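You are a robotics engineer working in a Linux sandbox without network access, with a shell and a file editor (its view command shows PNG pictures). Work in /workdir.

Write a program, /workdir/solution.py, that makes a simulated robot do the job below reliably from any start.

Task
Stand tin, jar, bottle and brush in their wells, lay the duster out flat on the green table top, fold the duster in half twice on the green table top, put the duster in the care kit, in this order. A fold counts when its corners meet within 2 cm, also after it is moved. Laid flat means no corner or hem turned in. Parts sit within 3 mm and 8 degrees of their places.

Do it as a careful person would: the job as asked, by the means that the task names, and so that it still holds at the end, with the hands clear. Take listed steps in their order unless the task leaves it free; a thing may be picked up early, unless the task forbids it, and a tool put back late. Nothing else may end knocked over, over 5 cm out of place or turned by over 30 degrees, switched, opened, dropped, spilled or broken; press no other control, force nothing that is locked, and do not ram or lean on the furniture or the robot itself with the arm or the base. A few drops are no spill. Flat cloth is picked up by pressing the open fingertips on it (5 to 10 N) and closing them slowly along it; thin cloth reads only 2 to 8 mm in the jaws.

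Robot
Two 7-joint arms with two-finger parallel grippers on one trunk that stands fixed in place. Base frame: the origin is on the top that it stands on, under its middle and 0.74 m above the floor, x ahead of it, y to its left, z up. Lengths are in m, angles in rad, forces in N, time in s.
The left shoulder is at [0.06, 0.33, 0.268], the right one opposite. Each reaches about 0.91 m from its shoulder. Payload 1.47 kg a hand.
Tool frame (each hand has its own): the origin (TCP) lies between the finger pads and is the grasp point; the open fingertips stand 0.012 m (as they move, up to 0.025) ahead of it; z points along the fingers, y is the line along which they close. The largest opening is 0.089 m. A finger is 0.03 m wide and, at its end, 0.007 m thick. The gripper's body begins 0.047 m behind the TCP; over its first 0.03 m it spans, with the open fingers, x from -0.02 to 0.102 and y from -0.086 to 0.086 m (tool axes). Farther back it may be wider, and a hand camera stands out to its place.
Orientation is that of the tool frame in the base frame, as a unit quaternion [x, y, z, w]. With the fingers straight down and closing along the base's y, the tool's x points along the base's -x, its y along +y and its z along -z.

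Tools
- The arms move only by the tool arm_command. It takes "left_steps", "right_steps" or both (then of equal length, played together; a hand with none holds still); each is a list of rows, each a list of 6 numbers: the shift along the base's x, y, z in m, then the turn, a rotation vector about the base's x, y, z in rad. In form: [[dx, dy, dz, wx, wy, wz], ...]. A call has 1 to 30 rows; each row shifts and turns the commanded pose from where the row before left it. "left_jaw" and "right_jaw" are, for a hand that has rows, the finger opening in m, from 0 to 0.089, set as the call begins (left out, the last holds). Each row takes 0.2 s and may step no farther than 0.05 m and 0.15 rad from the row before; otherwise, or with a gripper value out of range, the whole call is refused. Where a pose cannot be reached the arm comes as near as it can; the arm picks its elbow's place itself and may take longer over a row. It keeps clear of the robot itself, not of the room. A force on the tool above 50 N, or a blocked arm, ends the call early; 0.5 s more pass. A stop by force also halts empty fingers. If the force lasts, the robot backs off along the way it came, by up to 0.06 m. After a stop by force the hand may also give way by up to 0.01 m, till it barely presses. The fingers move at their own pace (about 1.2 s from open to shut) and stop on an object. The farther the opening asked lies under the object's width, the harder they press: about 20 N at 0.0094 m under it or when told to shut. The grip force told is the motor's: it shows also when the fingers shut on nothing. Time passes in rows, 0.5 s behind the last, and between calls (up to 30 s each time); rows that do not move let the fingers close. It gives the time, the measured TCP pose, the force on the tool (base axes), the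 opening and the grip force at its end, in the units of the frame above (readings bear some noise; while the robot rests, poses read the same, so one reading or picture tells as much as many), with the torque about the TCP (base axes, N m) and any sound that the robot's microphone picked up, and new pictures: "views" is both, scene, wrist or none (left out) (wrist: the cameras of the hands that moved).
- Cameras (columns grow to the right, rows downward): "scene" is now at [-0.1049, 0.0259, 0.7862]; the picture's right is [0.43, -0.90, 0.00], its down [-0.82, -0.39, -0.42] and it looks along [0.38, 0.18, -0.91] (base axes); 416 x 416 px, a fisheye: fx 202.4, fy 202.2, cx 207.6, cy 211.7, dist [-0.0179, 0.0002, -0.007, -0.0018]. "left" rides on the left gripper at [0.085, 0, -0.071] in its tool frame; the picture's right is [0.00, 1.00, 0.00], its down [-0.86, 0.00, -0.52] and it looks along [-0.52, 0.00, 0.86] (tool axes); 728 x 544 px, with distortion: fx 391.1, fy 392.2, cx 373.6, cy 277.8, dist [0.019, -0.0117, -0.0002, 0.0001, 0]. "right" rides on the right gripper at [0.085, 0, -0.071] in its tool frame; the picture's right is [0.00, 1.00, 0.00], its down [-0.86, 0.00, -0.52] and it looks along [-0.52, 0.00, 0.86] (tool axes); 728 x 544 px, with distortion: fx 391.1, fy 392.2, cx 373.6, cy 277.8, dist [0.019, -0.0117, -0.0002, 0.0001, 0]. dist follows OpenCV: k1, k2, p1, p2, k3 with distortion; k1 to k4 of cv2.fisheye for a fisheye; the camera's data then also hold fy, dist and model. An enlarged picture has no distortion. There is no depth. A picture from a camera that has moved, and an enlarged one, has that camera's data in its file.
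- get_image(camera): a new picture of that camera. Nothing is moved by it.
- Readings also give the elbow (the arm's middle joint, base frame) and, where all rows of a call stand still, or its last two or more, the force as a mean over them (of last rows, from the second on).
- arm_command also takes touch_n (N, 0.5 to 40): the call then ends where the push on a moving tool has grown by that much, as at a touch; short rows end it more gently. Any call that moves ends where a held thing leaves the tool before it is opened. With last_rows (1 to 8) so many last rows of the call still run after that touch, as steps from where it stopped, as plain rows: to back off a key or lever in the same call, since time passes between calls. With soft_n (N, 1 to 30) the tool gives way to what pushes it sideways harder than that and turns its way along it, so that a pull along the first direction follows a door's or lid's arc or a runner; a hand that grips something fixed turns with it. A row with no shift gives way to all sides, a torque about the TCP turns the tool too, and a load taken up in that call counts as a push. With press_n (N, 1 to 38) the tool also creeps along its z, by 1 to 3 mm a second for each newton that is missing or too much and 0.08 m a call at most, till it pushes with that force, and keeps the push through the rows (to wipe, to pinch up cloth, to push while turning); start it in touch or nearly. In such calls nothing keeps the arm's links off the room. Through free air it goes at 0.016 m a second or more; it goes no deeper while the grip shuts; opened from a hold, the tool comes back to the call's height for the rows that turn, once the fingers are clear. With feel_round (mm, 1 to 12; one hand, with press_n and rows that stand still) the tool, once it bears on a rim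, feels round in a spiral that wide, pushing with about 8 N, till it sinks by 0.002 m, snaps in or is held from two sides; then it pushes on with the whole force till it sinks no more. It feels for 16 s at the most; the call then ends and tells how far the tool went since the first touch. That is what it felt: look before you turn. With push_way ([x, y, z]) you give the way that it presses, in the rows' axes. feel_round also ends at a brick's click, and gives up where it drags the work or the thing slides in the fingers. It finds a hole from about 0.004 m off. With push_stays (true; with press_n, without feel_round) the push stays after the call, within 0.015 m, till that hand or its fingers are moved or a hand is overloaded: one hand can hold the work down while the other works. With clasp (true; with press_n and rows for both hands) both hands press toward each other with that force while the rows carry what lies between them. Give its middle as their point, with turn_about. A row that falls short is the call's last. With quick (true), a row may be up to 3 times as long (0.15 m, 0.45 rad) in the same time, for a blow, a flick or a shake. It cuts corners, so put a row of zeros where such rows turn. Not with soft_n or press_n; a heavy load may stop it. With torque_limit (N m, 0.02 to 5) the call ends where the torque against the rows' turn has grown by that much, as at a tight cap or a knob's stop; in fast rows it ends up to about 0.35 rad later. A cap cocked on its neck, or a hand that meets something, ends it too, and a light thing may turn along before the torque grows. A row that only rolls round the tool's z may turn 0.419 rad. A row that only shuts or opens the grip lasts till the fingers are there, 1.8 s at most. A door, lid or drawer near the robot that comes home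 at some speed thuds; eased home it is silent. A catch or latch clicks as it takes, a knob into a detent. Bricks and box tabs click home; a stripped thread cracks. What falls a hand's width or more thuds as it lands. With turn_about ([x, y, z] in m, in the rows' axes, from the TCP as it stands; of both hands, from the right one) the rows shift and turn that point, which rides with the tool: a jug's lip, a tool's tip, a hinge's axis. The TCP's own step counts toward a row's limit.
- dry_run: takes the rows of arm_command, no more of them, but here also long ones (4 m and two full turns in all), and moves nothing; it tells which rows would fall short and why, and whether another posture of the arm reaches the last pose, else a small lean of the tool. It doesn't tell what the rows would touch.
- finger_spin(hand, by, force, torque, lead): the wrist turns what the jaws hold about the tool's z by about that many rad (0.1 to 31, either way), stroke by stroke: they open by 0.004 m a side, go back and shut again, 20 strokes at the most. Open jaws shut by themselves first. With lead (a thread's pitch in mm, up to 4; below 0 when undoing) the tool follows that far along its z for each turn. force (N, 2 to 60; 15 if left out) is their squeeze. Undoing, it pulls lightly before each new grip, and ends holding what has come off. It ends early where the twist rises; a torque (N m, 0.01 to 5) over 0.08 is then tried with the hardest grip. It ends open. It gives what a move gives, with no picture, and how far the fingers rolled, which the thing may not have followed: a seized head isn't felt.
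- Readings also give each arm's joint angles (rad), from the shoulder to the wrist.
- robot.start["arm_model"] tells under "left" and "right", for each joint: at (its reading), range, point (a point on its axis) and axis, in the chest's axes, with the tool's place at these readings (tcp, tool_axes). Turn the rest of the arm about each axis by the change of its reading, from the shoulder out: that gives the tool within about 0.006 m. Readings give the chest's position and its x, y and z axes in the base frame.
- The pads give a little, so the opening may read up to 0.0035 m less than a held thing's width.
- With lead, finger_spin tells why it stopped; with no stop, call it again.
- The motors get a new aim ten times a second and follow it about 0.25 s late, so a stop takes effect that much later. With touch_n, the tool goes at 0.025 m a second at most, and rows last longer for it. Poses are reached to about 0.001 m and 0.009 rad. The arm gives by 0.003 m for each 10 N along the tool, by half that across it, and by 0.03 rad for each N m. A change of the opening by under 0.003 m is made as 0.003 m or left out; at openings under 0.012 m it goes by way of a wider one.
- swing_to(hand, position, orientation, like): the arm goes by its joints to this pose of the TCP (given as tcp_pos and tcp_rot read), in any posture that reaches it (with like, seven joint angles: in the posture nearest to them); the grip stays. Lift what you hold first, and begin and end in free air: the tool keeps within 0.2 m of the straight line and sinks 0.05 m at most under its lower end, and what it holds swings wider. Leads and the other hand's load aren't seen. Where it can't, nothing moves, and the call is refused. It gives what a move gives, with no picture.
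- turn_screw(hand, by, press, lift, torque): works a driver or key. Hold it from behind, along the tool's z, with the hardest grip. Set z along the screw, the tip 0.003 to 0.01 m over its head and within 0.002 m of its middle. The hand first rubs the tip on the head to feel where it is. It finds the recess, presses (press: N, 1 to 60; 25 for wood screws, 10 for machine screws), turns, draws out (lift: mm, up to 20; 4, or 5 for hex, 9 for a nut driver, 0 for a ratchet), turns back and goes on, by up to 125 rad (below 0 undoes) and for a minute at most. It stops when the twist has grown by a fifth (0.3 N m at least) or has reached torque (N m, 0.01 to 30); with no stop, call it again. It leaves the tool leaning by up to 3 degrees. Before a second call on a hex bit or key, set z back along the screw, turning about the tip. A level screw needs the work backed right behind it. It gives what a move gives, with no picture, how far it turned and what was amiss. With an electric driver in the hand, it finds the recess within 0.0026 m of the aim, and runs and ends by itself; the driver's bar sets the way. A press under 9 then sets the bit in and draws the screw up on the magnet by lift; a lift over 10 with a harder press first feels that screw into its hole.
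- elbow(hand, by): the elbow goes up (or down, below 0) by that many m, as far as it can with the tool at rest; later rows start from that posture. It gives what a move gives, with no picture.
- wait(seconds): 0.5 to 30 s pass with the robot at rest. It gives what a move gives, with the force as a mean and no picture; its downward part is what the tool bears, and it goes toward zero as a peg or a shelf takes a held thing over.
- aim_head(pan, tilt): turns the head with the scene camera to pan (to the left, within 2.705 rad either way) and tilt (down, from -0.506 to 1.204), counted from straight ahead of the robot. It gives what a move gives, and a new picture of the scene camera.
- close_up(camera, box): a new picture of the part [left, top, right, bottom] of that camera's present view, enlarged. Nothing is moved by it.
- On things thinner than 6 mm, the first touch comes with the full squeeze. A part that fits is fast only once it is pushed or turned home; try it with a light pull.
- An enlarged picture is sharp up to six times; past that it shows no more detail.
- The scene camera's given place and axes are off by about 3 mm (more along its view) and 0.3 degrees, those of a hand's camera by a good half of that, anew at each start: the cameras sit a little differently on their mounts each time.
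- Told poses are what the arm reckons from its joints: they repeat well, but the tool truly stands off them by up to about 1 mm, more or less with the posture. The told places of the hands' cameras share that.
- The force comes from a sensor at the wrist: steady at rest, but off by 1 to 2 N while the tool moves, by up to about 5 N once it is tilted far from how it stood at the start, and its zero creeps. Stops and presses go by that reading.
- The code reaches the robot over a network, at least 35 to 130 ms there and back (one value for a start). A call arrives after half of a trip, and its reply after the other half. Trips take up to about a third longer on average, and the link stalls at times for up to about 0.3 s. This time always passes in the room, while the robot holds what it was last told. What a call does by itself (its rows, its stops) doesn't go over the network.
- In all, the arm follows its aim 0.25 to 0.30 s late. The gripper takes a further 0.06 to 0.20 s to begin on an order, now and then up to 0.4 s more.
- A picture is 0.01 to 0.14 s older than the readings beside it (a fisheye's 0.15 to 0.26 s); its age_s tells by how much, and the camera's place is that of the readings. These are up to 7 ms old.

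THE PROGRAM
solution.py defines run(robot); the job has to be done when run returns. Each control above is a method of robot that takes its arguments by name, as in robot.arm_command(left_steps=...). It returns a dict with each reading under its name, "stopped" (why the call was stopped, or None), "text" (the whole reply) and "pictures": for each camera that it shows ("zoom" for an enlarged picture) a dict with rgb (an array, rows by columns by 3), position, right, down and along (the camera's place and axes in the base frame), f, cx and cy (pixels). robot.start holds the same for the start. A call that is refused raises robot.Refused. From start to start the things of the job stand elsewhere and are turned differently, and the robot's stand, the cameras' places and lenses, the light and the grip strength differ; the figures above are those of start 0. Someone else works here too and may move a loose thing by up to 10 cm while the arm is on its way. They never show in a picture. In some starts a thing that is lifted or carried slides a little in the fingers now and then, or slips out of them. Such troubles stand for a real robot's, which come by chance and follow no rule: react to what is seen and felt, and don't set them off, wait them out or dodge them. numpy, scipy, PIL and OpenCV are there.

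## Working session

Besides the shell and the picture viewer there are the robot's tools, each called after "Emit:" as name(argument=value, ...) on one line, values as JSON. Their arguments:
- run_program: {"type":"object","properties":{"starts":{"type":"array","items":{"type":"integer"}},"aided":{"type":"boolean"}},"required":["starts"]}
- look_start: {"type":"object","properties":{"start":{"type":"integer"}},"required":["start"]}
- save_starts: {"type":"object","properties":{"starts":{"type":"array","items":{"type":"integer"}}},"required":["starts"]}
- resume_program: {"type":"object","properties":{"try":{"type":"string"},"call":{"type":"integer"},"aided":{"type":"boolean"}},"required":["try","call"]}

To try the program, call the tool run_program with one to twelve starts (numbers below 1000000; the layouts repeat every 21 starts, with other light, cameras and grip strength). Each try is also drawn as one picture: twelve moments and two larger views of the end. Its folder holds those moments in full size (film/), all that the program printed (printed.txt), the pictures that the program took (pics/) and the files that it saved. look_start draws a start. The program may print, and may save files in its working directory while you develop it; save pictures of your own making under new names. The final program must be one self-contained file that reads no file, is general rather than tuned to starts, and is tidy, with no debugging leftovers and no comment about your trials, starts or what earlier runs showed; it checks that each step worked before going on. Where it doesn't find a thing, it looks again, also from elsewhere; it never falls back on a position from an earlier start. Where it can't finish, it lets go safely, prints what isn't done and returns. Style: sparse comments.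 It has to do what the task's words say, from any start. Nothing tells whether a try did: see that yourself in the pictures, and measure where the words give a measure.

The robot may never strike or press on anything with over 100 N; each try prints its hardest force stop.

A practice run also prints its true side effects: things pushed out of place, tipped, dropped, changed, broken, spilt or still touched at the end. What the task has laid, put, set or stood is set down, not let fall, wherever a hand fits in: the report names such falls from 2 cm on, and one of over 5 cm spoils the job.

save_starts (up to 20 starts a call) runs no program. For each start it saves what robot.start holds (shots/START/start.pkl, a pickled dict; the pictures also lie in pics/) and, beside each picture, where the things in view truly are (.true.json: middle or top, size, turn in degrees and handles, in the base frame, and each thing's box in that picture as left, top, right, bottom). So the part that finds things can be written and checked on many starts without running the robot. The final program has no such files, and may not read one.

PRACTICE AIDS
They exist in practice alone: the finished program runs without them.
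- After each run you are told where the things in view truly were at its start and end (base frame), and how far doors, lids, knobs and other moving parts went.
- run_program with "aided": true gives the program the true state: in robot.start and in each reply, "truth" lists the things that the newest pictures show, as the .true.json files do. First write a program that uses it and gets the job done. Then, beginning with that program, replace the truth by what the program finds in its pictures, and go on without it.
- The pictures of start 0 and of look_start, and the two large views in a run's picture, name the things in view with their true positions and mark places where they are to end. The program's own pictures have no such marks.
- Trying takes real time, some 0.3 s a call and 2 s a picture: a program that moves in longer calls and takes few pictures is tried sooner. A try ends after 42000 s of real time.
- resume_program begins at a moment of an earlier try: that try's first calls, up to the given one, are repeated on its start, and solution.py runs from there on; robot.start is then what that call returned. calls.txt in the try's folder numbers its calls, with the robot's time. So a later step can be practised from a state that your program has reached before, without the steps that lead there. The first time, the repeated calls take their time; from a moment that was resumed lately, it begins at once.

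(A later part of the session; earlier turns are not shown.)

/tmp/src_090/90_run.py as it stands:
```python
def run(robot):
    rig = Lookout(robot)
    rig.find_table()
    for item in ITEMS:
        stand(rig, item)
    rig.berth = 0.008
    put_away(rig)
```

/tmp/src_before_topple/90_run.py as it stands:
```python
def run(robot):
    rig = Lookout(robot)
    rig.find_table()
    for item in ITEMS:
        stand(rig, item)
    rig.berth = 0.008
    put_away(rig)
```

```bash
cd /workdir && cat src/85_fold.py src/90_run.py
```

```text
# ---------------------------------------------------------------- folding and packing

OVERHANG, SCOOP_JAW = 0.019, 0.088
# The way of the lower fingertip out from under the cloth, as (distance outward, height).
LEAVE = ((0, 0), (0, 0), (0.008, 0.003), (0.016, 0.007), (0.024, 0.013), (0.031, 0.022), (0.033, 0.04), (0.033, 0.08))
# Leans of a folding hand at the start, on top and at the end; the flatter the hand, the less the cloth is strained.
LEANS = {"left": ((0.8, 1.1, 0.8), (0.8, 0.95, 0.7), (0.8, 0.8, 0.6), (0.7, 0.75, 0.55), (0.62, 0.65, 0.48), (0.55, 0.55, 0.4)),
         "right": ((0.8, 1.1, 0.8), (0.8, 1.1, 0.6), (0.8, 1.0, 0.42), (0.7, 0.9, 0.7), (0.7, 0.9, 0.42), (0.56, 0.7, 0.4))}


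class Spoilt(Retry):
    """The duster has to be laid flat again."""


class Piece:
    """The duster, flat or folded, as a rectangle with a side that is to face away from the robot."""

    def __init__(self, rig, outline, yaw):
        self.rig, self.area, self.lengths = rig, outline.area, None
        self.note(outline, yaw)

    def note(self, outline, yaw):
        """Its left and right side are measured from their near ends, as the far ones may droop over the table's edge."""
        frame = outline.frame()
        far_right, far_left, near_left, near_right = np.roll(frame, -(frame @ heading(yaw - np.pi / 4)).argmax(), 0)
        nears, sides = np.array([near_left, near_right]), np.array([far_left - near_left, far_right - near_right])
        if self.lengths is None:
            self.lengths = np.linalg.norm(sides, axis=1, keepdims=True)
        self.outline, self.ways = outline, unit(sides)
        self.middles, self.ends = nears + self.ways * self.lengths / 2, nears + self.ways * self.lengths
        self.yaw = angle_of(self.ways.sum(0))

    def look(self, yaw):
        outline = overlook(self.rig, 0.25 + self.lengths.max() / 2)
        if not 0.84 < outline.area / self.area < 1.1:
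            raise Spoilt("the duster got rumpled")
        self.note(outline, yaw)

    def bring_to_edge(self, length, y, back):
        """Slide it till its far side juts out a little over the table's edge."""
        for _ in range(5):
            ends = self.middles + self.ways * length / 2
            yaw, jut = wrap(angle_of(ends[0] - ends[1]) - np.pi / 2), ends[:, 0] - self.rig.edge
            if abs(yaw) < 0.08 and np.abs(jut - OVERHANG).max() < 0.004 and abs(ends[:, 1].mean() - y) < 0.008:
                return
            start, goal = np.r_[ends.mean(0), yaw], np.array([self.rig.edge + OVERHANG, y, -0.035 * yaw])
            if not slide(self.rig, *(np.r_[placed([-back, 0], place), place[2]] for place in (start, goal))):
                raise Spoilt("no hand can slide the duster")
            self.rig.cloth, self.yaw = placed([-length / 2, 0], goal)[None], 0.0
            self.look(0.0)
        raise Spoilt("the duster does not stay at the table's edge")


def scooping(hand, point, tilt, yaw, opening=0.0, roll=0.0, pitch=0.0):
    """Fingers that lean in from the hand's own side, with the tip of the lower one at a point."""
    sign = SIGN[hand]
    R = turned(yaw * UP) @ turned([0, pitch, 0]) @ turned([-sign * tilt, 0, 0]) @ down(np.pi * (sign > 0) - sign * roll)
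    return point - tip_length(opening) * R[:, 2] + opening / 2 * np.sign(R[2, 1]) * R[:, 1], R


def arc(angle, roundness):
    """A point of the way over a fold: a gable (roundness 1) suits limp cloth, a circle (2) a stiff sheet."""
    return heading(angle) / np.linalg.norm(heading(angle), roundness)


def leaving(p, R):
    """Poses that draw parting fingers out from under the cloth."""
    p, out = p + 0.01 * np.sign(R[2, 1]) * R[:, 1], unit(at(-R[:, 2], 0.0))
    return [(p + distance * out + z * UP, R) for distance, z in LEAVE]


def slip_out(rig, hands):
    rig.glide({hand: leaving(*rig.aims[hand]) for hand in hands}, {hand: 0.022 for hand in hands})


class Scoop:
    """A hold that leaves no crease: one finger goes under a corner that juts out over the table's far edge."""

    def __init__(self, rig, hand, middle, way, tilt, bite=0.024, aside=0.0):
        self.rig, self.hand, self.way, self.tilt, self.bite = rig, hand, way, tilt, bite
        self.out, self.yaw = SIGN[hand] * perp(way), -0.13 * SIGN[hand]
        self.pivot = middle - bite * self.out
        self.reach = (rig.edge + 0.02 - self.pivot[0]) / way[0]
        self.point = self.pivot + self.reach * way
        low = max(0.012 - SCOOP_JAW * np.sin(tilt), -0.04 if hand == "left" else -0.046)
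        # Outward, ahead, up and the opening: the finger follows a drooping corner out as it lifts it.
        way = ((0.042, 0, 0.04, SCOOP_JAW), (0.042, 0, low, SCOOP_JAW), (0, 0, low, SCOOP_JAW), (0.006, 0.005, -0.02, SCOOP_JAW),
               (0.001, 0.001, -0.004, SCOOP_JAW), (0, 0, -0.001, 0.045), (0, 0, 0.002, 0.006))
        self.jaws = [jaw for *_, jaw in way]
        self.poses = [scooping(hand, at(self.point + [x, SIGN[hand] * y], z), tilt, self.yaw, jaw) for y, x, z, jaw in way]
        self.poses[0] = self.poses[0][0] + [0, SIGN[hand] * aside, 0], self.poses[0][1]

    def errand(self, poses):
        poses = self.poses[:3] + self.poses[-1:] + poses + leaving(*poses[-1])[-3:]
        return Errand(self.rig, self.hand, poses, SCOOP_JAW, True)

    def folding(self, tilts, pitch, top, slack, roundness):
        """The errand that turns the corner over, onto the other end of its side, by a way that neither pulls nor pushes the rest."""
        poses = []
        for t in np.linspace(0, 1, 13)[1:]:
            along, rise = arc(np.pi * t, roundness)
            point = at(self.pivot + self.reach * along * self.way - slack * np.sin(np.pi * t) * self.out,
                       (0.006 + (top - 0.006) * t) * (1 - rise) + (self.reach + 0.002) * rise)
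            tilt = np.interp(t, [0, 0.4, 0.55, 0.8], np.array(tilts)[[0, 1, 1, 2]])
            yaw = self.yaw + 2 * t * (angle_of(self.way) - self.yaw)
            poses.append(scooping(self.hand, point, tilt, yaw, roll=np.pi * t, pitch=pitch * t))
        return self.errand(poses)

    def packing(self, here, there, way, tilt, top):
        """The errand that lets the packet hang from its far side and draws it into the tray, away from the robot or toward it."""
        def pose(place, x, z, roll, tilt):
            return scooping(self.hand, at(placed([x, y], place), z), tilt, self.yaw + place[2] - here[2], roll=roll)

        x, y = local(self.point, here)
        length, foot, poses = x + SIDE / 4, -SIDE / 4, []
        for angle in np.array([1, 2, 3]) * np.pi / 6:
            along, rise = arc(angle, 1.5)
            poses.append(pose(here, foot + length * along, 0.006 + length * rise, angle, self.tilt))
        poses += [pose(here + t * (there - here), foot + t * (way * (foot - 0.006) - foot), 0.25, np.pi / 2, tilt if t else self.tilt)
                  for t in np.arange(4) / 3]
        for angle in np.arange(5, -1, -1) * np.pi / 10:
            along, rise = arc(angle, 1.8)
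            poses.append(pose(there, way * (foot - 0.006 + (length + 0.006) * along), top * (1 - rise) + (length + 0.01) * rise,
                              np.pi / 2 - way * 0.88 * (np.pi / 2 - angle), tilt))
        return self.errand(poses)

    def take(self):
        rig, hand = self.rig, self.hand
        stops = [{hand: pose} for pose in self.poses]
        if play(rig, *stops[1:3], step=0.02, touch_n=10)["stopped"]:
            rig.edges.append(rig.edge + 0.004)
            rig.move(hand, *self.poses[0])
            return False
        play(rig, *stops[3:-2], step=0.012)
        for stop, jaw in zip(stops[-2:], self.jaws[-2:]):
            play(rig, stop, step=0.008, jaws={hand: jaw})
        rig.set_jaws({hand: 0.0})
        return holding(rig, hand)


def take_across(rig, piece, plans):
    """Take the corners, play the errands and let go. False if the hands cannot get there."""
    errands = [errand for _, errand in plans]
    if not get_ready(rig, errands):
        return False
    check_unmoved(rig, errands[0].hand, piece.outline)
    if not all(scoop.take() for scoop, _ in plans[::-1]):
        slip_out(rig, [errand.hand for errand in errands if rig.opening(errand.hand) < 0.02] or HANDS[1:])
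        raise Retry("the duster's corner is not between the fingers")
    convey(rig, *stops_of(errands)[5:-3], step=0.02)
    slip_out(rig, [errand.hand for errand in errands])
    return True


def fold_plans(rig, middles, ways, first, skipped=0):
    """For each hand the flattest hold that it can fold with, and its errand; None if a hand has none."""
    plans, (aside, bulge, *arc) = [], (0.0, 0.001, 0.013, 0.012, 1.3) if first else (0.02, 0.003, 0.015, 0.004, 1.5)
    for hand, middle, way in zip(HANDS, middles + bulge * ways, ways):
        scoops = ((Scoop(rig, hand, middle, way, tilts[0], aside=aside), tilts, pitch)
                  for tilts in LEANS[hand][skipped:] for pitch in (0.35, 0.5, 0.2))
        options = ((scoop, scoop.folding(tilts, pitch, *arc)) for scoop, tilts, pitch in scoops)
        plans.append(next((plan for plan in options if plan[1].postures), None))
        if plans[-1] is None:
            return None
    return plans


def fold(rig, piece, side, first):
    """Fold the far end onto the near one, where on the table the arms have room for it."""
    middles = np.array([[rig.edge + OVERHANG - side / 2, sign * side / (2 if first else 4)] for sign in (1, -1)])
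    lanes = lane(rig, rig.table[3] - 0.39) + np.array([0, 0.008, -0.008, 0.016, 0.03]) if first else lane(rig) - np.array([0.02, 0, 0.04])
    roomy = (y for y in lanes if all(fold_plans(rig, middles + [0, y + miss], np.eye(2)[[0, 0]], first) for miss in (-0.006, 0.006)))
    piece.bring_to_edge(side, next(roomy, lanes[0]), 0.06 if first else 0.1)
    for leeway, skipped in itertools.product((0.0, 0.005), (0, 3, 5)):
        plans = rig.eased(leeway, fold_plans, rig, piece.middles, piece.ways, first, skipped)
        if plans and rig.eased(leeway, take_across, rig, piece, plans):
            rig.cloth = (piece.middles - piece.ways * side / 4).mean(0)[None]
            return
    raise Retry("the hands cannot get at the duster's corners")


def pack(rig, piece, side):
    """Carry the folded duster by the side where its layers end, so that they stay together."""
    piece.bring_to_edge(side / 2, lane(rig) - 0.02, side / 4)
    here, there = np.r_[piece.middles.mean(0), piece.yaw], np.r_[placed(TRAY, rig.kit), wrap(4 * rig.kit[2]) / 4]
    scoops = [Scoop(rig, hand, middle, way, 0.8, aside=0.02) for hand, middle, way in zip(HANDS, piece.middles, piece.ways)]
    for leeway, (tilt, top), way in itertools.product((0.0, 0.005), ((0.58, 0.024), (0.5, 0.02), (0.4, 0.02)), (1, -1)):
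        if rig.eased(leeway, take_across, rig, piece, [(scoop, scoop.packing(here, there, way, tilt, top)) for scoop in scoops]):
            rig.cloth = there[None, :2]
            return
    raise Retry("the hands cannot take the duster to the kit")


def persist(rig, piece, step, *arguments):
    """Try a step again for as long as the duster keeps its shape."""
    for _ in range(3):
        try:
            return step(rig, piece, *arguments)
        except Spoilt:
            raise
        except Retry as trouble:
            print(trouble)
            release(rig)
            piece.look(piece.yaw)
    raise Spoilt("the step keeps failing")


def is_folded(outline, size, play):
    """Whether the outline is a full rectangle of this size; layers that miss each other make it larger."""
    excess = outline.size() - size
    return -0.014 < excess.min() and excess.max() < play and outline.area > 0.88 * np.prod(size)


def put_away(rig):
    """Lay the duster flat, fold it twice and pack it; after a poor fold, begin again."""
    rig.berth = 0.008
    for attempt in range(12):
        try:
            if "left" not in rig.mounts and rig.park("right"):
                rig.calibrate("left", np.array([min(rig.kit[0], 0.4), max(rig.kit[1] + 0.06, -0.1)]))
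            outline = flatten(rig, anew=attempt > 0)
            side, play = np.median(outline.widths()), 0.014 + 0.0005 * attempt
            # A quarter turn to the left before each next step brings the open corners to the far right.
            for first, yaw, size in ((True, 0.0, [side / 2, side]), (False, -np.pi / 2, [side / 2, side / 2])):
                persist(rig, Piece(rig, outline, yaw), fold, side, first)
                outline = measure(rig, 0.25 + size[1] / 2)
                if not is_folded(outline, size, play):
                    raise Spoilt("the duster's corners do not meet")
            persist(rig, Piece(rig, outline, -np.pi / 2), pack, side)
            outline = measure(rig, 0.32)
            if is_folded(outline, size, play + 0.002) and box(TRAY_HALF + 0.002, TRAY)(local(outline.rim, rig.kit)).all():
                return
            print("the duster does not lie folded in the tray")
        except Retry as trouble:
            print(trouble)
            release(rig)
    raise GiveUp("the duster does not lie folded in the kit")


def check_wells(rig):
    """See that every item still stands in its well, and stand again any that does not."""
    doubtful, spot = ITEMS, placed(INSERT / 2, rig.kit)
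    for turn in (0.0, 1.2, -1.2):
        if doubtful:
            view = rig.outlook("right", at(spot, 0.19), down(rig.arms["right"].bearing(spot) + turn))
            doubtful = [item for item in doubtful if not seated(rig, item, view)]
    for item in doubtful:
        stand(rig, item)


def run(robot):
    rig = Lookout(robot)
    steps = {"finding the table": rig.find_table}
    steps |= {f"the {item.name} in its well": functools.partial(stand, rig, item) for item in ITEMS}
    steps |= {"checking the wells": functools.partial(check_wells, rig),
              "the duster laid flat, folded twice and put in the kit": functools.partial(put_away, rig),
              "the last check of the wells": functools.partial(check_wells, rig)}
    try:
        for name in list(steps):
            steps[name]()
            del steps[name]
    except (GiveUp, Retry) as trouble:
        print(f"Stopped: {trouble}. Not done: {'; '.join(steps)}.")
    for clear in [functools.partial(release, rig)] + [functools.partial(rig.park, hand) for hand in HANDS]:
        with contextlib.suppress(Retry):
            clear()
```

```bash
cd /workdir && cat src/65_outline.py src/80_flatten.py
```

```text
# ---------------------------------------------------------------- the duster's outline

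SIDE, CELL = 0.289, 0.0015


class Corner:
    """A convex bend of the outline. Its quality tells how much it looks like one of the cloth's own corners."""

    def __init__(self, rim, index):
        def legs(near, far):
            steps = np.arange(int(near / CELL), int(far / CELL))
            return [rim[(index + sign * steps) % len(rim)] for sign in (1, -1)]

        self.index, self.point = index, rim[index]
        near, far = ([unit(leg.mean(0) - self.point) for leg in legs(*span)] for span in ((0.008, 0.02), (0.03, 0.055)))
        self.angle, tip = (np.arccos(np.clip(a @ b, -1, 1)) for a, b in (far, near))
        self.inward = unit(perp(far[0] - far[1]))
        bent = max(abs(cross2(a, b)) for a, b in zip(near, far))
        square = np.interp(np.degrees(self.angle), [25, 60, 80, 98, 125, 160], [0.55, 0.6, 1.0, 1.0, 0.35, 0.1])
        self.quality = square * np.interp(tip - self.angle, [0.15, 0.7], [1.0, 0.7]) * np.interp(bent, [0.15, 0.5], [1.0, 0.8])


class Outline:
    def __init__(self, grid, mask):
        self.grid, self.mask, self.points = grid, mask, grid[mask]
        self.area, self.centre = mask.sum() * CELL ** 2, grid[mask].mean(0)
        self.share, self.depth = self.area / SIDE ** 2, ndimage.distance_transform_edt(mask) * CELL
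        rim = max(cv2.findContours(mask.astype(np.uint8), cv2.RETR_EXTERNAL, cv2.CHAIN_APPROX_NONE)[0], key=len)[:, 0]
        rim = ndimage.gaussian_filter1d(grid[rim[:, 1], rim[:, 0]], 0.8, axis=0, mode="wrap")
        rim = rim if cross2(rim, np.roll(rim, -1, 0)).sum() > 0 else rim[::-1]
        run = np.r_[0, np.linalg.norm(np.diff(rim, axis=0), axis=1).cumsum()]
        self.rim = rim = np.stack([np.interp(np.arange(0, run[-1], CELL), run, v) for v in rim.T], -1)
        bend = sum(np.arctan2(cross2(a, b), (a * b).sum(1))
                   for a, b in ((rim - np.roll(rim, k, 0), np.roll(rim, -k, 0) - rim) for k in (6, 20))) / 2
        peaks = np.flatnonzero((bend == ndimage.maximum_filter1d(bend, 41, mode="wrap")) & (bend > 0.4))
        self.corners = [Corner(rim, index) for index in peaks]

    def inside(self, points):
        """How deep in the outline the points lie."""
        where = (np.asarray(points) - self.grid[0, 0]) / CELL
        return ndimage.map_coordinates(self.depth, np.moveaxis(np.atleast_2d(where), -1, 0), order=1)

    def waviness(self, a, b):
        """How far the rim between two corners strays from a straight line."""
        rim, count = np.roll(self.rim, -a.index, 0), (b.index - a.index) % len(self.rim)
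        return min(np.abs(cross2(part - a.point, unit(b.point - a.point))).max() for part in (rim[:count + 1], rim[count:]))

    def chord(self, a, b):
        """The ends of the outline's chord on the line through two points."""
        points = a + np.arange(-0.2, 0.5, 0.001)[:, None] * unit(b - a)
        inside = self.inside(points) > CELL / 2
        return points[inside][[0, -1]] if inside.any() else np.array([a, a])

    def quad(self):
        """The four points of the rim that reach farthest toward the corners of its box, counterclockwise."""
        yaw = np.radians(cv2.minAreaRect(self.rim.astype(np.float32))[2])
        return np.array([self.rim[(self.rim @ heading(yaw + (k + 0.5) * np.pi / 2)).argmax()] for k in range(4)])

    def size(self):
        """The sides of its box, the shorter first."""
        return np.sort(cv2.minAreaRect(self.rim.astype(np.float32))[1])

    def frame(self):
        """The points where the hems, drawn on straight, would meet."""
        quad, found = self.quad(), []
        for k, point in enumerate(quad):
            normals, offsets = [], []
            for step in (1, -1):
                along, way = unit(quad[(k + step) % 4] - point), self.rim - point
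                hem = self.rim[(np.abs(way @ along - 0.075) < 0.045) & (np.abs(way @ perp(along)) < 0.03)]
                normals.append(np.linalg.svd(hem - hem.mean(0), full_matrices=False)[2][1] if len(hem) > 20 else perp(along))
                offsets.append(normals[-1] @ (hem.mean(0) if len(hem) > 20 else point))
            found.append(np.linalg.lstsq(normals, offsets, rcond=None)[0])
        return np.array(found)

    def shortfalls(self):
        """How far the rim stays behind each of those points."""
        frame = self.frame()
        outs = unit(frame - self.centre)
        return (frame * outs).sum(1) - (self.rim @ outs.T).max(0)

    def gaps(self):
        """The middle of a square of the cloth's size round it, the ways that its sides face and the bare area along each."""
        middle, _, degrees = cv2.minAreaRect(self.rim.astype(np.float32))
        yaws, points = wrap(np.radians(degrees) + np.arange(4) * np.pi / 2), plan_grid([SIDE / 2 - 0.024, 0], [0.022, SIDE / 2 - 0.002], CELL)
        bare = [(self.inside(placed(points, np.r_[middle, yaw]).reshape(-1, 2)) < CELL / 2).sum() * CELL ** 2 for yaw in yaws]
        return np.array(middle), yaws, np.array(bare)

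    def widths(self):
        """From hem to hem, at several places along each pair of hems."""
        a, b, c, d = self.frame()
        return np.array([[norm(np.diff(self.chord(p + t * (q - p), s + t * (r - s)), axis=0)) for t in np.linspace(0.1, 0.9, 8)]
                         for p, q, r, s in ((a, b, c, d), (b, c, d, a))])


def sides_of(quad):
    return np.linalg.norm(np.roll(quad, -1, 0) - quad, axis=1)


def cloth_in(view, points, kit):
    """How far the points show cloth, with the pale sheen on its folds, and how far they are in sight."""
    (orange, seen), warm = view.sample("orange", points), view.sample("warm", points)[0]
    sheen = ndimage.binary_dilation(orange > 0.5, iterations=3) & ~box(KIT_HALF)(local(points, kit))
    return np.where(sheen, warm, orange), seen


def outline_in(views, grid, kit):
    """The cloth's outline from these views, or None, and the points of it that border on what is not in sight."""
    hits, seen = np.zeros((2,) + grid.shape[:2], np.float32)
    for view in views:
        more, shown = cloth_in(view, at(grid, 0.003 + TRAY_FLOOR * box(KIT_HALF)(local(grid, kit))), kit)
        hits, seen = np.where((shown > 0.99) & (seen <= 0.99), more, hits), np.maximum(seen, shown)
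    labels, count = ndimage.label(ndimage.binary_opening(hits > 0.5, iterations=1))
    if not count:
        return None, []
    mask = ndimage.binary_fill_holes(labels == 1 + np.bincount(labels.ravel())[1:].argmax())
    if mask.sum() * CELL ** 2 < 0.002:
        return None, []
    return Outline(grid, mask), grid[ndimage.binary_dilation(mask, iterations=3) & ~mask & (seen < 0.99)]


def view_from_above(rig, spot, height):
    """A picture with the spot in the gap between the fingers."""
    for hand, yaw in itertools.product(HANDS, (0.0, -0.4, 0.4, -0.8)):
        R = down(yaw, 0.42)
        p = at(spot, height) - R @ LENS
        if rig.park(other(hand)) and rig.travel(hand, p, R, 0.089):
            return rig.look(hand)
    return rig.outlook("left", *PARKED["left"])


def overlook(rig, height=0.46):
    """The duster's whole outline as it lies now."""
    x0, x1, y0, y1 = rig.table + [0, 0.08, 0, 0]
    y0 = min(y0, rig.kit[1] - 0.2)
    grid = plan_grid([(x0 + x1) / 2, (y0 + y1) / 2], [(x1 - x0) / 2, (y1 - y0) / 2], CELL)
    spot = rig.cloth.mean(0) if len(rig.cloth) else np.array([0.35, 0.15])
    views, outline = [], None
    for elsewhere in ([0.35, 0.15], [0.35, -0.15], [0.25, 0.25], [0.45, 0.0]):
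        views.append(view_from_above(rig, np.clip(spot, [0.3, -0.32], [0.5, 0.25]), height))
        rig.extend_table(views[-1])
        rig.find_edge(views[-1])
        rig.fit_kit(views[-1])
        outline, cut = outline_in(views, grid, rig.kit)
        if outline and len(cut) < 20:
            break
        spot, height = (np.array(elsewhere), 0.46) if outline is None else ((cut.mean(0) + outline.centre) / 2, height)
    if outline is None or len(cut) > 150:
        raise Retry("the duster is not in sight")
    rig.cloth = outline.points[::40]
    return outline


def measure(rig, height):
    """The outline as seen from straight above its middle."""
    before, outline = rig.cloth.mean(0) if len(rig.cloth) else np.zeros(2), overlook(rig, height)
    return outline if norm(outline.centre - before) < 0.025 else overlook(rig, height)


def check_unmoved(rig, hand, outline):
    """From a waiting hand's camera, see that no bare table shows inside the outline."""
    covered = outline.points[outline.depth[outline.mask] > 0.007]
    if (rig.look(hand).sample("table", at(covered, 0.0))[0] > 0.5).sum() * CELL ** 2 > 0.0003:
        raise Retry("the duster has moved")


# ---------------------------------------------------------------- laying the duster flat

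SIGN = {"left": 1, "right": -1}
SPAN, HANG = 0.214, 0.25


def lane(rig, least=0.12):
    """The middle of the free strip of table beside the kit."""
    edge = placed(KIT_HALF * np.array([[1, 1], [1, -1], [-1, 1], [-1, -1]]), rig.kit)[:, 1].max()
    return max(edge + SIDE / 2 + 0.025, least)


class Grip:
    """A pinch in the midst of the cloth; the ridge that it raises runs along out."""

    force, low, clear, jaw = 9, 0.016, 0.36, 0.06

    def __init__(self, point, yaw):
        self.point, self.yaw, self.out = point, yaw, heading(yaw)

    def approach(self, rig, hand):
        return [level(rig, hand, at(self.point, z), self.yaw, opening)
                for z, opening in ((0.06, self.jaw), (self.low, self.jaw), (0.035, 0.0))]


class Hold(Grip):
    """A pinch across a corner. Its ridge keeps the tip from drooping, so that it does not land tucked under."""

    force, low, clear, jaw = 8, 0.008, 0.2, 0.046

    def __init__(self, corner, flip):
        depth = np.interp(np.degrees(corner.angle), [50, 90, 140], [0.048, 0.041, 0.03])
        super().__init__(corner.point + depth * corner.inward, angle_of(-corner.inward) + flip * np.pi)
        self.out = -corner.inward


def holds_at(corner):
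    return [Hold(corner, flip) for flip in (0, 1)]


class Lay:
    """The way of two hands that hang the cloth from a corner each and draw it onto the table, the same face up.
    Toward the robot it is drawn in over the table's far edge, which turns out what is tucked under."""

    def __init__(self, rig, corners, margin):
        across = corners["left"].point - corners["right"].point
        self.rig, self.width = rig, norm(across)
        self.centre, self.turn = corners["right"].point + across / 2, wrap(np.pi / 2 - angle_of(across))
        self.way = np.sign(sum(corner.inward for corner in corners.values()) @ perp(across))
        self.hang, self.end = (HANG, rig.table[1] - margin) if self.way > 0 else (rig.table[1] - 0.06, rig.table[1] - 0.265)

    def out(self, hand):
        return unit([self.way, SIGN[hand]])

    def pose(self, hand, hold, share, centre, z, span):
        change = self.turn + wrap(angle_of(self.out(hand)) - angle_of(hold.out) - self.turn)
        point = centre + SIGN[hand] * span / 2 * heading(np.pi / 2 - (1 - share) * self.turn)
        return (leaning if z > 0.05 else level)(self.rig, hand, at(point, z), hold.yaw + share * change)

    def lift(self, hand, hold):
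        hang, span = np.array([self.hang, lane(self.rig)]), np.clip(self.width - 0.095, 0.1, 0.2)
        return [self.pose(hand, hold, share, self.centre + (hang - self.centre) * share ** 2, z, span)
                for share, z in ((0.1, 0.17), (0.55, 0.27), (1, 0.3))]

    def draw(self, hand, hold, span, wipe):
        edge = self.rig.table[1]
        path = ((edge + 0.015, 0.29), (edge + 0.015, 0.14), (edge - 0.1, 0.045)) if wipe else ((self.hang, 0.26),)
        return [self.pose(hand, hold, 1, np.array([x, lane(self.rig)]), z, span)
                for x, z in path + ((self.end + 0.012 * self.way, 0.03), (self.end, 0.008))]

    def errand(self, hand, hold):
        poses = hold.approach(self.rig, hand) + self.lift(hand, hold) + self.draw(hand, hold, SPAN, self.way < 0)
        aside = at(0.024 * self.out(hand) + [0.02 * self.way, 0], 0.0)
        poses += [(poses[-1][0] + aside + z * UP, poses[-1][1]) for z in (0.0, 0.08)]
        return Errand(self.rig, hand, poses, hold.jaw, True)


def lays(rig, pair, margin):
    """The ways to lay the cloth from this pair of corners, the best first."""
    choices = [dict(zip(HANDS, pair[::order])) for order in (1, -1)]
    for lay, corners in sorted(((Lay(rig, corners, margin), corners) for corners in choices), key=lambda c: abs(c[0].turn) + 0.6 * c[0].way):
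        if abs(lay.turn) < 2.3:
            options = [[(hold, lay.errand(hand, hold)) for hold in holds_at(corners[hand])] for hand in HANDS]
            for (left, first), (right, second) in itertools.product(*options):
                yield lay, dict(zip(HANDS, (left, right))), [first, second]


def spread(rig, pair, crumpled):
    """Hang the cloth from two corners and draw it onto the table. False if the hands cannot get at them."""
    for lay, holds, errands in lays(rig, pair, 0.12 if crumpled else 0.085):
        if get_ready(rig, errands):
            break
    else:
        return False
    print('lay', lay.way, lay.way, round(lay.turn, 2), f'{np.degrees(lay.turn):.0f}')
    take_up(rig, errands, Hold.force)
    convey(rig, *stops_of(errands)[3:7])
    span = tighten(rig, norm(holds["left"].point - holds["right"].point) - 0.025, SPAN)
    wipe = lay.way < 0 and all(holding(rig, hand) for hand in HANDS) and any(firm(rig, hand) for hand in HANDS)
    print('span', round(span, 3), wipe, [(rig.opening(h), rig.state[h + '_finger_force']) for h in HANDS])
    convey(rig, *(dict(zip(HANDS, poses)) for poses in zip(*(lay.draw(hand, holds[hand], span, wipe) for hand in HANDS))))
    unpinch(rig, {hand: lay.out(hand) for hand in HANDS}, Hold.jaw + 0.002, 6, np.array([-0.02, 0.0]) if lay.way < 0 else np.zeros(2))
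    return True


def draw_out(rig, holds, ways):
    """Hang the cloth from one of these holds and draw it onto the table. False if no hand can get at any."""
    far, near = rig.table[1] - 0.1, rig.table[1] - 0.33
    for way, hand, hold in itertools.product(ways, HANDS[::-1], holds):
        start, end = (near - 0.03, far) if way > 0 else (far, near)
        yaw = hold.yaw + wrap(angle_of([way, 0]) - angle_of(hold.out))
        poses = hold.approach(rig, hand) + [leaning(rig, hand, at(hold.point, hold.clear), hold.yaw)]
        poses += [leaning(rig, hand, np.array([start, lane(rig), z]), yaw) for z in (0.42, 0.35)]
        poses += [level(rig, hand, np.array([end + t * way, lane(rig), z]), yaw)
                  for t, z in ((0.012, 0.03), (0, 0.008), (0.03, 0.008), (0.03, 0.09))]
        errands = [Errand(rig, hand, poses, hold.jaw)]
        if get_ready(rig, errands):
            take_up(rig, errands, hold.force)
            convey(rig, *stops_of(errands)[3:-2])
            unpinch(rig, {hand: np.array([way, 0.0])}, hold.jaw, 6)
            rig.cloth = np.array([[(far + near) / 2, lane(rig)]])
            return True
    return False


def fetch(rig, outline):
    """Take the cloth wherever the fingers fit, and draw it onto the free part of the table."""
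    points = outline.points[outline.depth[outline.mask] > 0.015]
    points = points[points[:, 0] < rig.table[1] - 0.05]
    picks = points[rig.chance.permutation(len(points))[:24]]
    return any(draw_out(rig, [Grip(point, rig.kit[2] + k * np.pi / 2) for k in range(4)], (1, -1)) for point in picks)


def promise(outline, a, b, held):
    """How likely two corners of the outline are neighbouring corners of the cloth, or lead to them."""
    fit = np.interp(norm(a.point - b.point), [0.13, 0.22, SIDE - 0.02, SIDE + 0.012, SIDE + 0.04], [0.0, 0.5, 1.0, 1.0, 0.0])
    again = sum(any(norm(corner.point - point) < 0.07 for point in held) for corner in (a, b))
    worth = (1.0, 0.9, 0.6 if outline.share > 0.9 else 0.2)[again]
    return a.quality * b.quality * worth * fit * np.interp(outline.waviness(a, b), [0.008, 0.03], [1.0, 0.7])


def home(rig):
    return np.array([rig.edge - 0.165, lane(rig) + 0.01, 0.0])


def square_up(rig, middle, yaw):
    """Slide the cloth till its side that faces yaw lies along the table's far edge, turning it clear of the kit."""
    if abs(yaw) < 0.1 and norm(middle - home(rig)[:2]) < 0.012:
        return True
    turning = [[max(rig.edge - 0.205, 0.378), lane(rig) + 0.04, yaw * share] for share in (1, 0.5, 0)] * bool(abs(yaw) > 0.4)
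    stops = [np.r_[middle, yaw], *turning, home(rig)]
    if not (slide(rig, *stops) or turning and all(slide(rig, *leg) for leg in (stops[:3], stops[2:]))):
        return False
    rig.cloth = home(rig)[None, :2]
    return True


def wipe_hem(rig, middle, yaw):
    """Slide a hem out over the table's far edge and back, which turns out what is tucked under it."""
    start = home(rig) - [0.03, 0, 0]
    return square_up(rig, middle, yaw) and slide(rig, start, start + [0.12, 0, 0], start - [0.01, 0, 0])


def bend_back(rig, outline):
    """A corner that stands up springs back when pressed: pinch it and bend it over the other way."""
    shortfalls = outline.shortfalls()
    corner = outline.frame()[shortfalls.argmax()]
    out = unit(corner - outline.centre)
    hinge = corner - max(shortfalls.max(), 0.0205) * out
    way = ((0, 0.06, 0.044), (0, 0.007, 0.044), (-0.004, 0.02, 0), (-0.03, 0.05, 0), (-0.06, 0.052, 0), (-0.09, 0.035, 0),
           (-0.06, 0.052, 0), (-0.03, 0.05, 0), (0.002, 0.018, 0))
    for hand, yaw in itertools.product(HANDS, angle_of(out) + np.array([1, -1]) * np.pi / 2):
        R = down(yaw, pitch_for(rig, hand, at(hinge, 0.0), yaw))
        errands = [Errand(rig, hand, [tip_pose(at(hinge + t * out, z), R, opening) for t, z, opening in way], 0.044)]
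        if get_ready(rig, errands):
            descend(rig, stops_of(errands)[2])
            for jaw in (0.005, 0.0):
                rig.set_jaws({hand: jaw})
            if holding(rig, hand):
                convey(rig, *stops_of(errands)[3:], step=0.02)
            rig.set_jaws({hand: 0.04})
            rig.shift(hand, 0.06 * UP, step=0.02)
            return True
    return False


def suspect_hem(outline, wiped):
    """The way that a hem faces under which cloth may be tucked, or None. A corner is wiped with the hem that ends there on the right."""
    def fresh(yaw, spread):
        return (np.abs(wrap(yaw - wiped)) > spread).all()

    _, yaws, gaps = outline.gaps()
    hems = [(gap, yaw) for gap, yaw in zip(gaps, yaws) if fresh(yaw, 0.7) and gap > max(0.0008, 0.5 * gaps.max())]
    hems = hems if outline.widths().min() < 0.277 else []
    corners = [(shortfall, angle_of(point - outline.centre)) for shortfall, point in zip(outline.shortfalls(), outline.frame())]
    corners = [(shortfall, way) for shortfall, way in corners if shortfall > 0.0065 and fresh(way, 1.2)]
    if corners and not (hems and max(hems)[0] > 0.002):
        return yaws[np.abs(wrap(yaws - max(corners)[1] - np.pi / 4)).argmin()]
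    return max(hems)[1] if hems else None


def tidy(rig, outline, patience):
    """Turn out the hems and corners of a cloth that lies nearly flat; gives its outline and whether it is flat now."""
    wiped, bends = np.zeros(0), 0
    while outline.share > 0.86 and np.abs(outline.size() - SIDE + 0.006).max() < 0.032:
        yaw = suspect_hem(outline, wiped)
        if yaw is not None:
            if not wipe_hem(rig, outline.gaps()[0], yaw):
                break
            wiped = np.r_[wiped - yaw, 0.0]
        elif outline.shortfalls().max() > 0.0135:
            if bends > 1 or not bend_back(rig, outline):
                break
            bends += 1
        else:
            return outline, outline.share > 0.955 and outline.widths().min() > 0.275 - 0.002 * patience
        outline = measure(rig, 0.46)
    return outline, False


def lay_anew(rig, outline, held, one_handed):
    """Hang the cloth from its best corners and lay it down; gives the points where it was let go."""
    if box(KIT_HALF)(local(outline.points, rig.kit)).mean() > 0.3 and fetch(rig, outline):
        return []
    pairs = [(promise(outline, *pair, held) * rig.chance.uniform(0.85, 1.0), pair)
             for pair in itertools.combinations(outline.corners, 2)]
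    pairs = [pair for score, pair in sorted(pairs, key=lambda entry: -entry[0]) if score > 0]
    if pairs and outline.share > 0.75:
        outline, pairs = bring_near(rig, outline, pairs[0])
    if not one_handed and any(spread(rig, pair, outline.share < 0.6) for pair in pairs[:5]):
        return [tips(rig, hand)[:2] for hand in HANDS]
    corners = sorted(outline.corners, key=lambda corner: -corner.quality ** 2 * norm(corner.point - outline.centre)
                     * rig.chance.uniform(0.8, 1.0))
    if not any(draw_out(rig, holds_at(corner), (1, -1) if corner.inward[0] < 0 else (-1, 1)) for corner in corners):
        fetch(rig, outline)
    return []


def bring_near(rig, outline, pair):
    """Slide the cloth till these corners are on the robot's side; gives its outline and pairs, that pair first."""
    points = np.array([corner.point for corner in pair])
    away = perp(unit(points[0] - points[1]))
    away *= np.sign(away @ (outline.centre - points[0]))
    start = np.r_[points.mean(0) + 0.135 * away, angle_of(away)]
    if abs(start[2]) > 0.3 or norm(start[:2] - home(rig)[:2]) > 0.04:
        if outline.inside(start[:2]) > 0.04 and square_up(rig, start[:2], start[2]):
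            outline, points = overlook(rig), placed(local(points, start), home(rig))
    pairs = [pair for pair in itertools.combinations(outline.corners, 2) if promise(outline, *pair, []) > 0]
    return outline, sorted(pairs, key=lambda pair: cdist([corner.point for corner in pair], points).min(0).sum())


def flatten(rig, anew=False):
    """Gives the outline of the duster, laid flat; with anew it is laid afresh, however it lies."""
    best, stalls, held, near_misses = 0.0, 0, [], 0
    for _ in range(40):
        try:
            outline = overlook(rig)
            if not anew and outline.share > 0.86:
                outline, flat = tidy(rig, outline, min(near_misses, 4))
                if flat:
                    return outline
                near_misses, held = near_misses + (outline.share > 0.96), []
            best, stalls = (outline.share, 0) if outline.share > best + 0.05 else (best, stalls + 1)
            anew, held = False, lay_anew(rig, outline, held, outline.share < 0.28 or stalls > 3 and outline.share < 0.6)
            best *= bool(held)
        except Retry as trouble:
            print(trouble)
            release(rig)
    raise GiveUp("the duster is not laid flat")
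```

```bash
cd /workdir && cat src/50_lookout.py; cat dev/k7.py; cat dev/body.py; cat dev/stats_body.py
```

```text
# ---------------------------------------------------------------- finding things

PARKED = {"left": ([0.36, 0.24, 0.33], down(0.0, 0.35)), "right": ([0.33, -0.385, 0.33], down(0.0, 0.35))}
OUTLOOKS = [("right", [0.33, -0.2, 0.42], down(0.0, 0.05)), ("right", [0.37, -0.2, 0.36], down(0.0, 0.55)),
            ("right", [0.27, -0.06, 0.33], down(0.6, 0.1)), ("right", [0.3, -0.36, 0.3], down(-0.2, -0.1)),
            ("left", [0.36, 0.2, 0.38], down(0.0, 0.1)), ("right", [0.45, -0.2, 0.3], down(1.2, 0.3)),
            ("right", [0.4, -0.25, 0.3], down(-1.2, 0.3))]


class Lookout(Rig):
    def __init__(self, robot):
        super().__init__(robot)
        self.poses, self.filled, self.mounts = {}, set(), {}
        self.cloth, self.green = np.zeros((0, 2)), False
        self.chance = np.random.default_rng(0)

    def view(self, reply, camera):
        view = View(reply["pictures"][camera], self.mounts.get(camera, np.zeros(6)))
        return view.behind(np.vstack([self.body(hand) for hand in HANDS] + [TRUNK]))

    def look(self, camera):
        return self.view(self.call("get_image", camera=camera), camera)

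    def extend_table(self, view):
        grid = plan_grid([0.3, 0.0], 0.8, 0.005)
        self.green = self.green | ndimage.binary_opening(view.sample("table", at(grid, 0.0))[0] > 0.7, iterations=3)
        labels = ndimage.label(ndimage.binary_dilation(self.green, iterations=10))[0] * self.green
        points = grid[self.green & (labels == np.bincount(labels[self.green], minlength=1).argmax())]
        if len(points) > 4000:
            self.table = np.percentile(points, [0.3, 99.7], axis=0).T.ravel()

    def find_edge(self, view):
        """Note where the green ends in a view from above, along the lines that nothing lies on."""
        xs = self.table[1] + np.arange(-0.04, 0.03, 0.0005)
        points = at(np.stack(np.meshgrid(xs, np.arange(-0.15, 0.45, 0.004)), -1), 0.0)
        (green, seen), cloth = view.sample("table", points), view.sample("orange", points)[0]
        free = (seen.min(1) > 0.99) & (cloth.max(1) < 0.5) & (green[:, :20].min(1) > 0.5) & (green[:, -10:].max(1) < 0.5)
        if free.sum() > 20 and view.eye[0] < self.table[1] - 0.03:
            self.edges.append(np.median(xs[(green[free] > 0.5).sum(1)]))

    def find_table(self):
        self.extend_table(self.view(self.state, "scene"))
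        for pan in (0.0, 0.7, -0.7):
            if self.table is None:
                self.extend_table(self.view(self.call("aim_head", pan=pan, tilt=1.15), "scene"))
        if self.table is None:
            raise GiveUp("the green table top is not in sight")

    def table_grid(self, cell):
        x0, x1, y0, y1 = self.table
        return plan_grid([(x0 + x1) / 2, (y0 + y1) / 2], [(x1 - x0) / 2 + 0.02, (y1 - y0) / 2 + 0.02], cell)

    def park(self, hand):
        return self.arrived(hand, *PARKED[hand], 0.02) or self.travel(hand, *PARKED[hand])

    def outlook(self, hand, p, R):
        parked = self.park(other(hand))
        if not self.travel(hand, p, R) or not parked:
            self.park(other(hand))
            self.travel(hand, p, R)
        return self.look(hand)

    def fit_kit(self, view):
        """The kit's pose as this view has it, or None; the known pose follows."""
        view = view.behind([s for spheres in self.things.values() for s in spheres])

        def guesses():
            if self.kit is not None:
                yield self.kit
            for _, place in match(view, KIT_PATCHES, 0.19, np.arange(90) * np.pi / 45, self.table_grid(0.004)):
                yield place

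        best = None, None, 0.0, 0
        for guess in guesses():
            fit = fit_edges(view, lambda eye: kit_edges(eye, self.filled), *upright(guess, guess[2]),
                            [0.01, 0.01, 0.005, 0.005, 0.005, 0.1], (16, 16, 8, 4, 3))
            if fit[2] > best[2] and (fit[2] > 0.6 and fit[3] > 45 or fit[2] > 0.5 and fit[3] > 120):
                best = fit
            if best[2] > 0.8:
                break
        p, R = best[:2]
        if p is None:
            return None
        self.kit = np.r_[p[:2], angle_of(R[:, 0])]
        for item in (item for item in ITEMS if item.name in self.filled):
            self.note(item, upright(placed(item.well, self.kit), self.kit[2], WELL_FLOOR))
        return p, R

    def calibrate(self, hand, spot):
        """Find how the hand's camera sits on its mount, from views of the kit with the wrist turned."""
        corners, sightings = at(INSERT / 2 + 0.1 * heading(np.arange(4) * np.pi / 2).T, INSERT_TOP), []
        for turn in (0.0, 1.4, -1.4):
            if self.travel(hand, at(spot, 0.19), down(self.arms[hand].bearing(spot) + turn)):
                view = self.look(hand)
                kit = self.fit_kit(view)
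                if kit:
                    sightings.append((view, (corners @ kit[1].T + kit[0] - view.eye) @ view.axes))

        def misses(x):
            seen = [view.eye + (x[:3] + c @ turned(x[3:6]).T) @ view.axes.T for view, c in sightings]
            return np.r_[(np.array(seen) - placed(corners, x[6:])).ravel() / 0.0004, x[:6] / 0.003]

        if sightings:
            fit = least_squares(misses, np.r_[np.zeros(6), self.kit])
            print('mount', (fit.x[:6] * 1000).round(1), len(sightings), np.abs(fit.fun[:-6]).max())
            if np.abs(fit.fun[:-6]).max() < 7:
                self.mounts[hand], self.kit = fit.x[:6], fit.x[6:]

    def note(self, item, pose):
        self.poses[item.name], self.things[item.name] = pose, item.spheres(*pose)

    def forget(self, item):
        self.poses.pop(item.name, None)
        self.things.pop(item.name, None)

    def find(self, view, item, grid):
        """Where the item stands upright in this view, on the table or in the kit; None if it is not seen."""
        best, pose = 0.0, None
        known = self.poses.get(item.name)
        places = match(view, item.patches, 0.06, item.yaws, grid, count=4)
        for score, place in places + ([(0.5, np.r_[known[0][:2], angle_of(known[1][:, 0])])] if known else []):
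            if score < 0.2 or place[0] < 0.0:
                continue
            base = 0.0
            if self.kit is not None and box(KIT_HALF)(local(place[:2], self.kit)):
                base = WELL_FLOOR if box(INSERT_HALF, INSERT)(local(place[:2], self.kit)) else TRAY_FLOOR
            ray = at(place, item.height) - view.eye
            guess = upright(place[:2] + ray[:2] * base / ray[2], place[2], base)
            p, R, share, count = fit_edges(view, item.edges, *guess, [0.005, 0.005, 0.003, 0.005, 0.005, 0.1], (10, 5, 3))
            if share > 0.6 and count >= 24 and share + 0.3 * score > best:
                best, pose = share + 0.3 * score, upright(p, angle_of(R[:, 0]), base)
        return pose

    def survey(self, wanted):
        """Look over the table till the kit and the wanted items are found."""
        missing = {item.name for item in wanted} | {"kit"}
        for number, outlook in enumerate(OUTLOOKS):
            view = self.outlook(*outlook)
            self.extend_table(view)
            if "kit" in missing and self.fit_kit(view):
                missing.remove("kit")
            for item in ITEMS:
                if item.name not in self.filled and (number == 0 or item.name in missing):
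                    pose = self.find(view, item, self.table_grid(0.002))
                    if pose:
                        self.note(item, pose)
                        missing.discard(item.name)
            if number == 0:
                grid = self.table_grid(0.01)
                orange = view.sample("orange", at(grid, 0.015))[0] > 0.5
                self.cloth = grid[orange & ndimage.binary_dilation(ndimage.binary_erosion(orange, iterations=2), iterations=6)]
            if not missing:
                break
        return missing


exec(open('/workdir/dev/smoke.py').read().split("if __name__")[0])
side=0.289
def check_unmoved(*a): pass
def press(*a,**k): pass
_cp=can_play
def can_play(g,*s):
    ok=_cp(g,*s)
    if not ok: print('WHY',why(g,s,opening=g.opening(list(s[0])[0])))
    return ok
for i in map(int,sys.argv[1:]):
    t=time.time(); g=kin2(i); g.edges=[0.5485 if i in (1,8,17,19) else 0.5985]; half=[0,0]
    _slide=globals().setdefault('slide0',slide)
    def slide(rig,A,B):
        global cur
        ok=_slide(rig,A,B); c=placed(local(cur[:2],A),B); cur=np.r_[c,cur[2]+(B[2]-A[2])*0.965]; return ok
    def overlook(rig,*a):
        view_from_above(rig,np.clip(cur[:2],[0.3,-0.32],[0.5,0.25]),a[0]); return rect(cur[:2],cur[2],np.array(half))
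    try:
        cur=np.array([0.4,lane(g),0.05]); half=[side/2,side/2]; fold(g,Piece(g,overlook(g,0.4),0.0),side,True); print(i,'F1',end=' ')
        cur=np.r_[g.cloth[0],0]; half=[side/4,side/2]; fold(g,Piece(g,overlook(g,0.4),-np.pi/2),side,False); print('F2',end=' ')
        cur=np.r_[g.cloth[0],0]; half=[side/4,side/4]; pack(g,Piece(g,overlook(g,0.32),-np.pi/2),side); print('packed',end=' ')
    except Retry as e: print(i,e,end=' ')
    print(''.join(g.robot.log).count('m'),''.join(g.robot.log).count('S'),round(time.time()-t),flush=True)
overlook(g); o=overlook(g); side=np.median(o.widths()); print('side',side,g.edges,mm(o.frame()),mm(corners(robot)))
persist(g,Piece(g,o,0.0),fold,side,True); o=seen(g,'F1',0.39)
persist(g,Piece(g,o,-np.pi/2),fold,side,False); o=seen(g,'F2',0.32)
persist(g,Piece(g,o,-np.pi/2),pack,side); o=seen(g,'tray',0.32); print(mm(local(corners(robot),g.kit)-TRAY),g.edges)
import traceback
LIMIT=5000
_run=run
def run(robot):
    robot=Spy(robot); t0=time.time(); G=globals(); R={}
    def truth(g,label):
        try: rep(g,label)
        except Exception: print(label); note(label)
    f0=is_folded
    def folded(o,size,play):
        g=R['g']; label='strip' if size[1]>0.2 else 'tray' if box(TRAY_HALF,TRAY)(local(o.centre,g.kit)) else 'packet'; ok=f0(o,size,play)
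        print('CHECK',label,'n=',robot.n,'excess',((o.size()-size)*1000).round(),'fill',round(o.area/np.prod(size),2),ok,round(time.time()-t0))
        LOG[-1].update(stage=label,size=size); truth(g,label+'+-'[not ok]); return ok
    G['is_folded']=folded
    l0=flatten
    def flat(rig,*a,**k):
        R['g']=rig; robot.tag='cloth'; print('flatten n=',robot.n,round(time.time()-t0))
        if time.time()-t0>LIMIT-600: raise GiveUp('time')
        o=l0(rig,*a,**k); LOG[-1]['stage']='flat'; save(); print('FLAT n=',robot.n,round(time.time()-t0)); return o
    G['flatten']=flat
    a0=lay_anew
    def anew(rig,*a):
        if time.time()-t0>LIMIT: raise GiveUp('time')
        return a0(rig,*a)
    G['lay_anew']=anew
    def tell(name):
        f=G[name]
        def told(*a,**k):
            print(name,'n=',robot.n); note(name[:4]); return f(*a,**k)
        G[name]=told
    for name in ('wipe_hem','bend_back','square_up','fold','pack','fetch','check_wells','mend'): tell(name)
    s0=seated
    def sat(rig,item,view):
        ok=s0(rig,item,view); print('seated',item.name,ok); return ok
    G['seated']=sat
    try: _run(robot); print('END',round(time.time()-t0))
    except Exception: print('CRASH',traceback.format_exc()[-900:].replace('\n',' '))
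```

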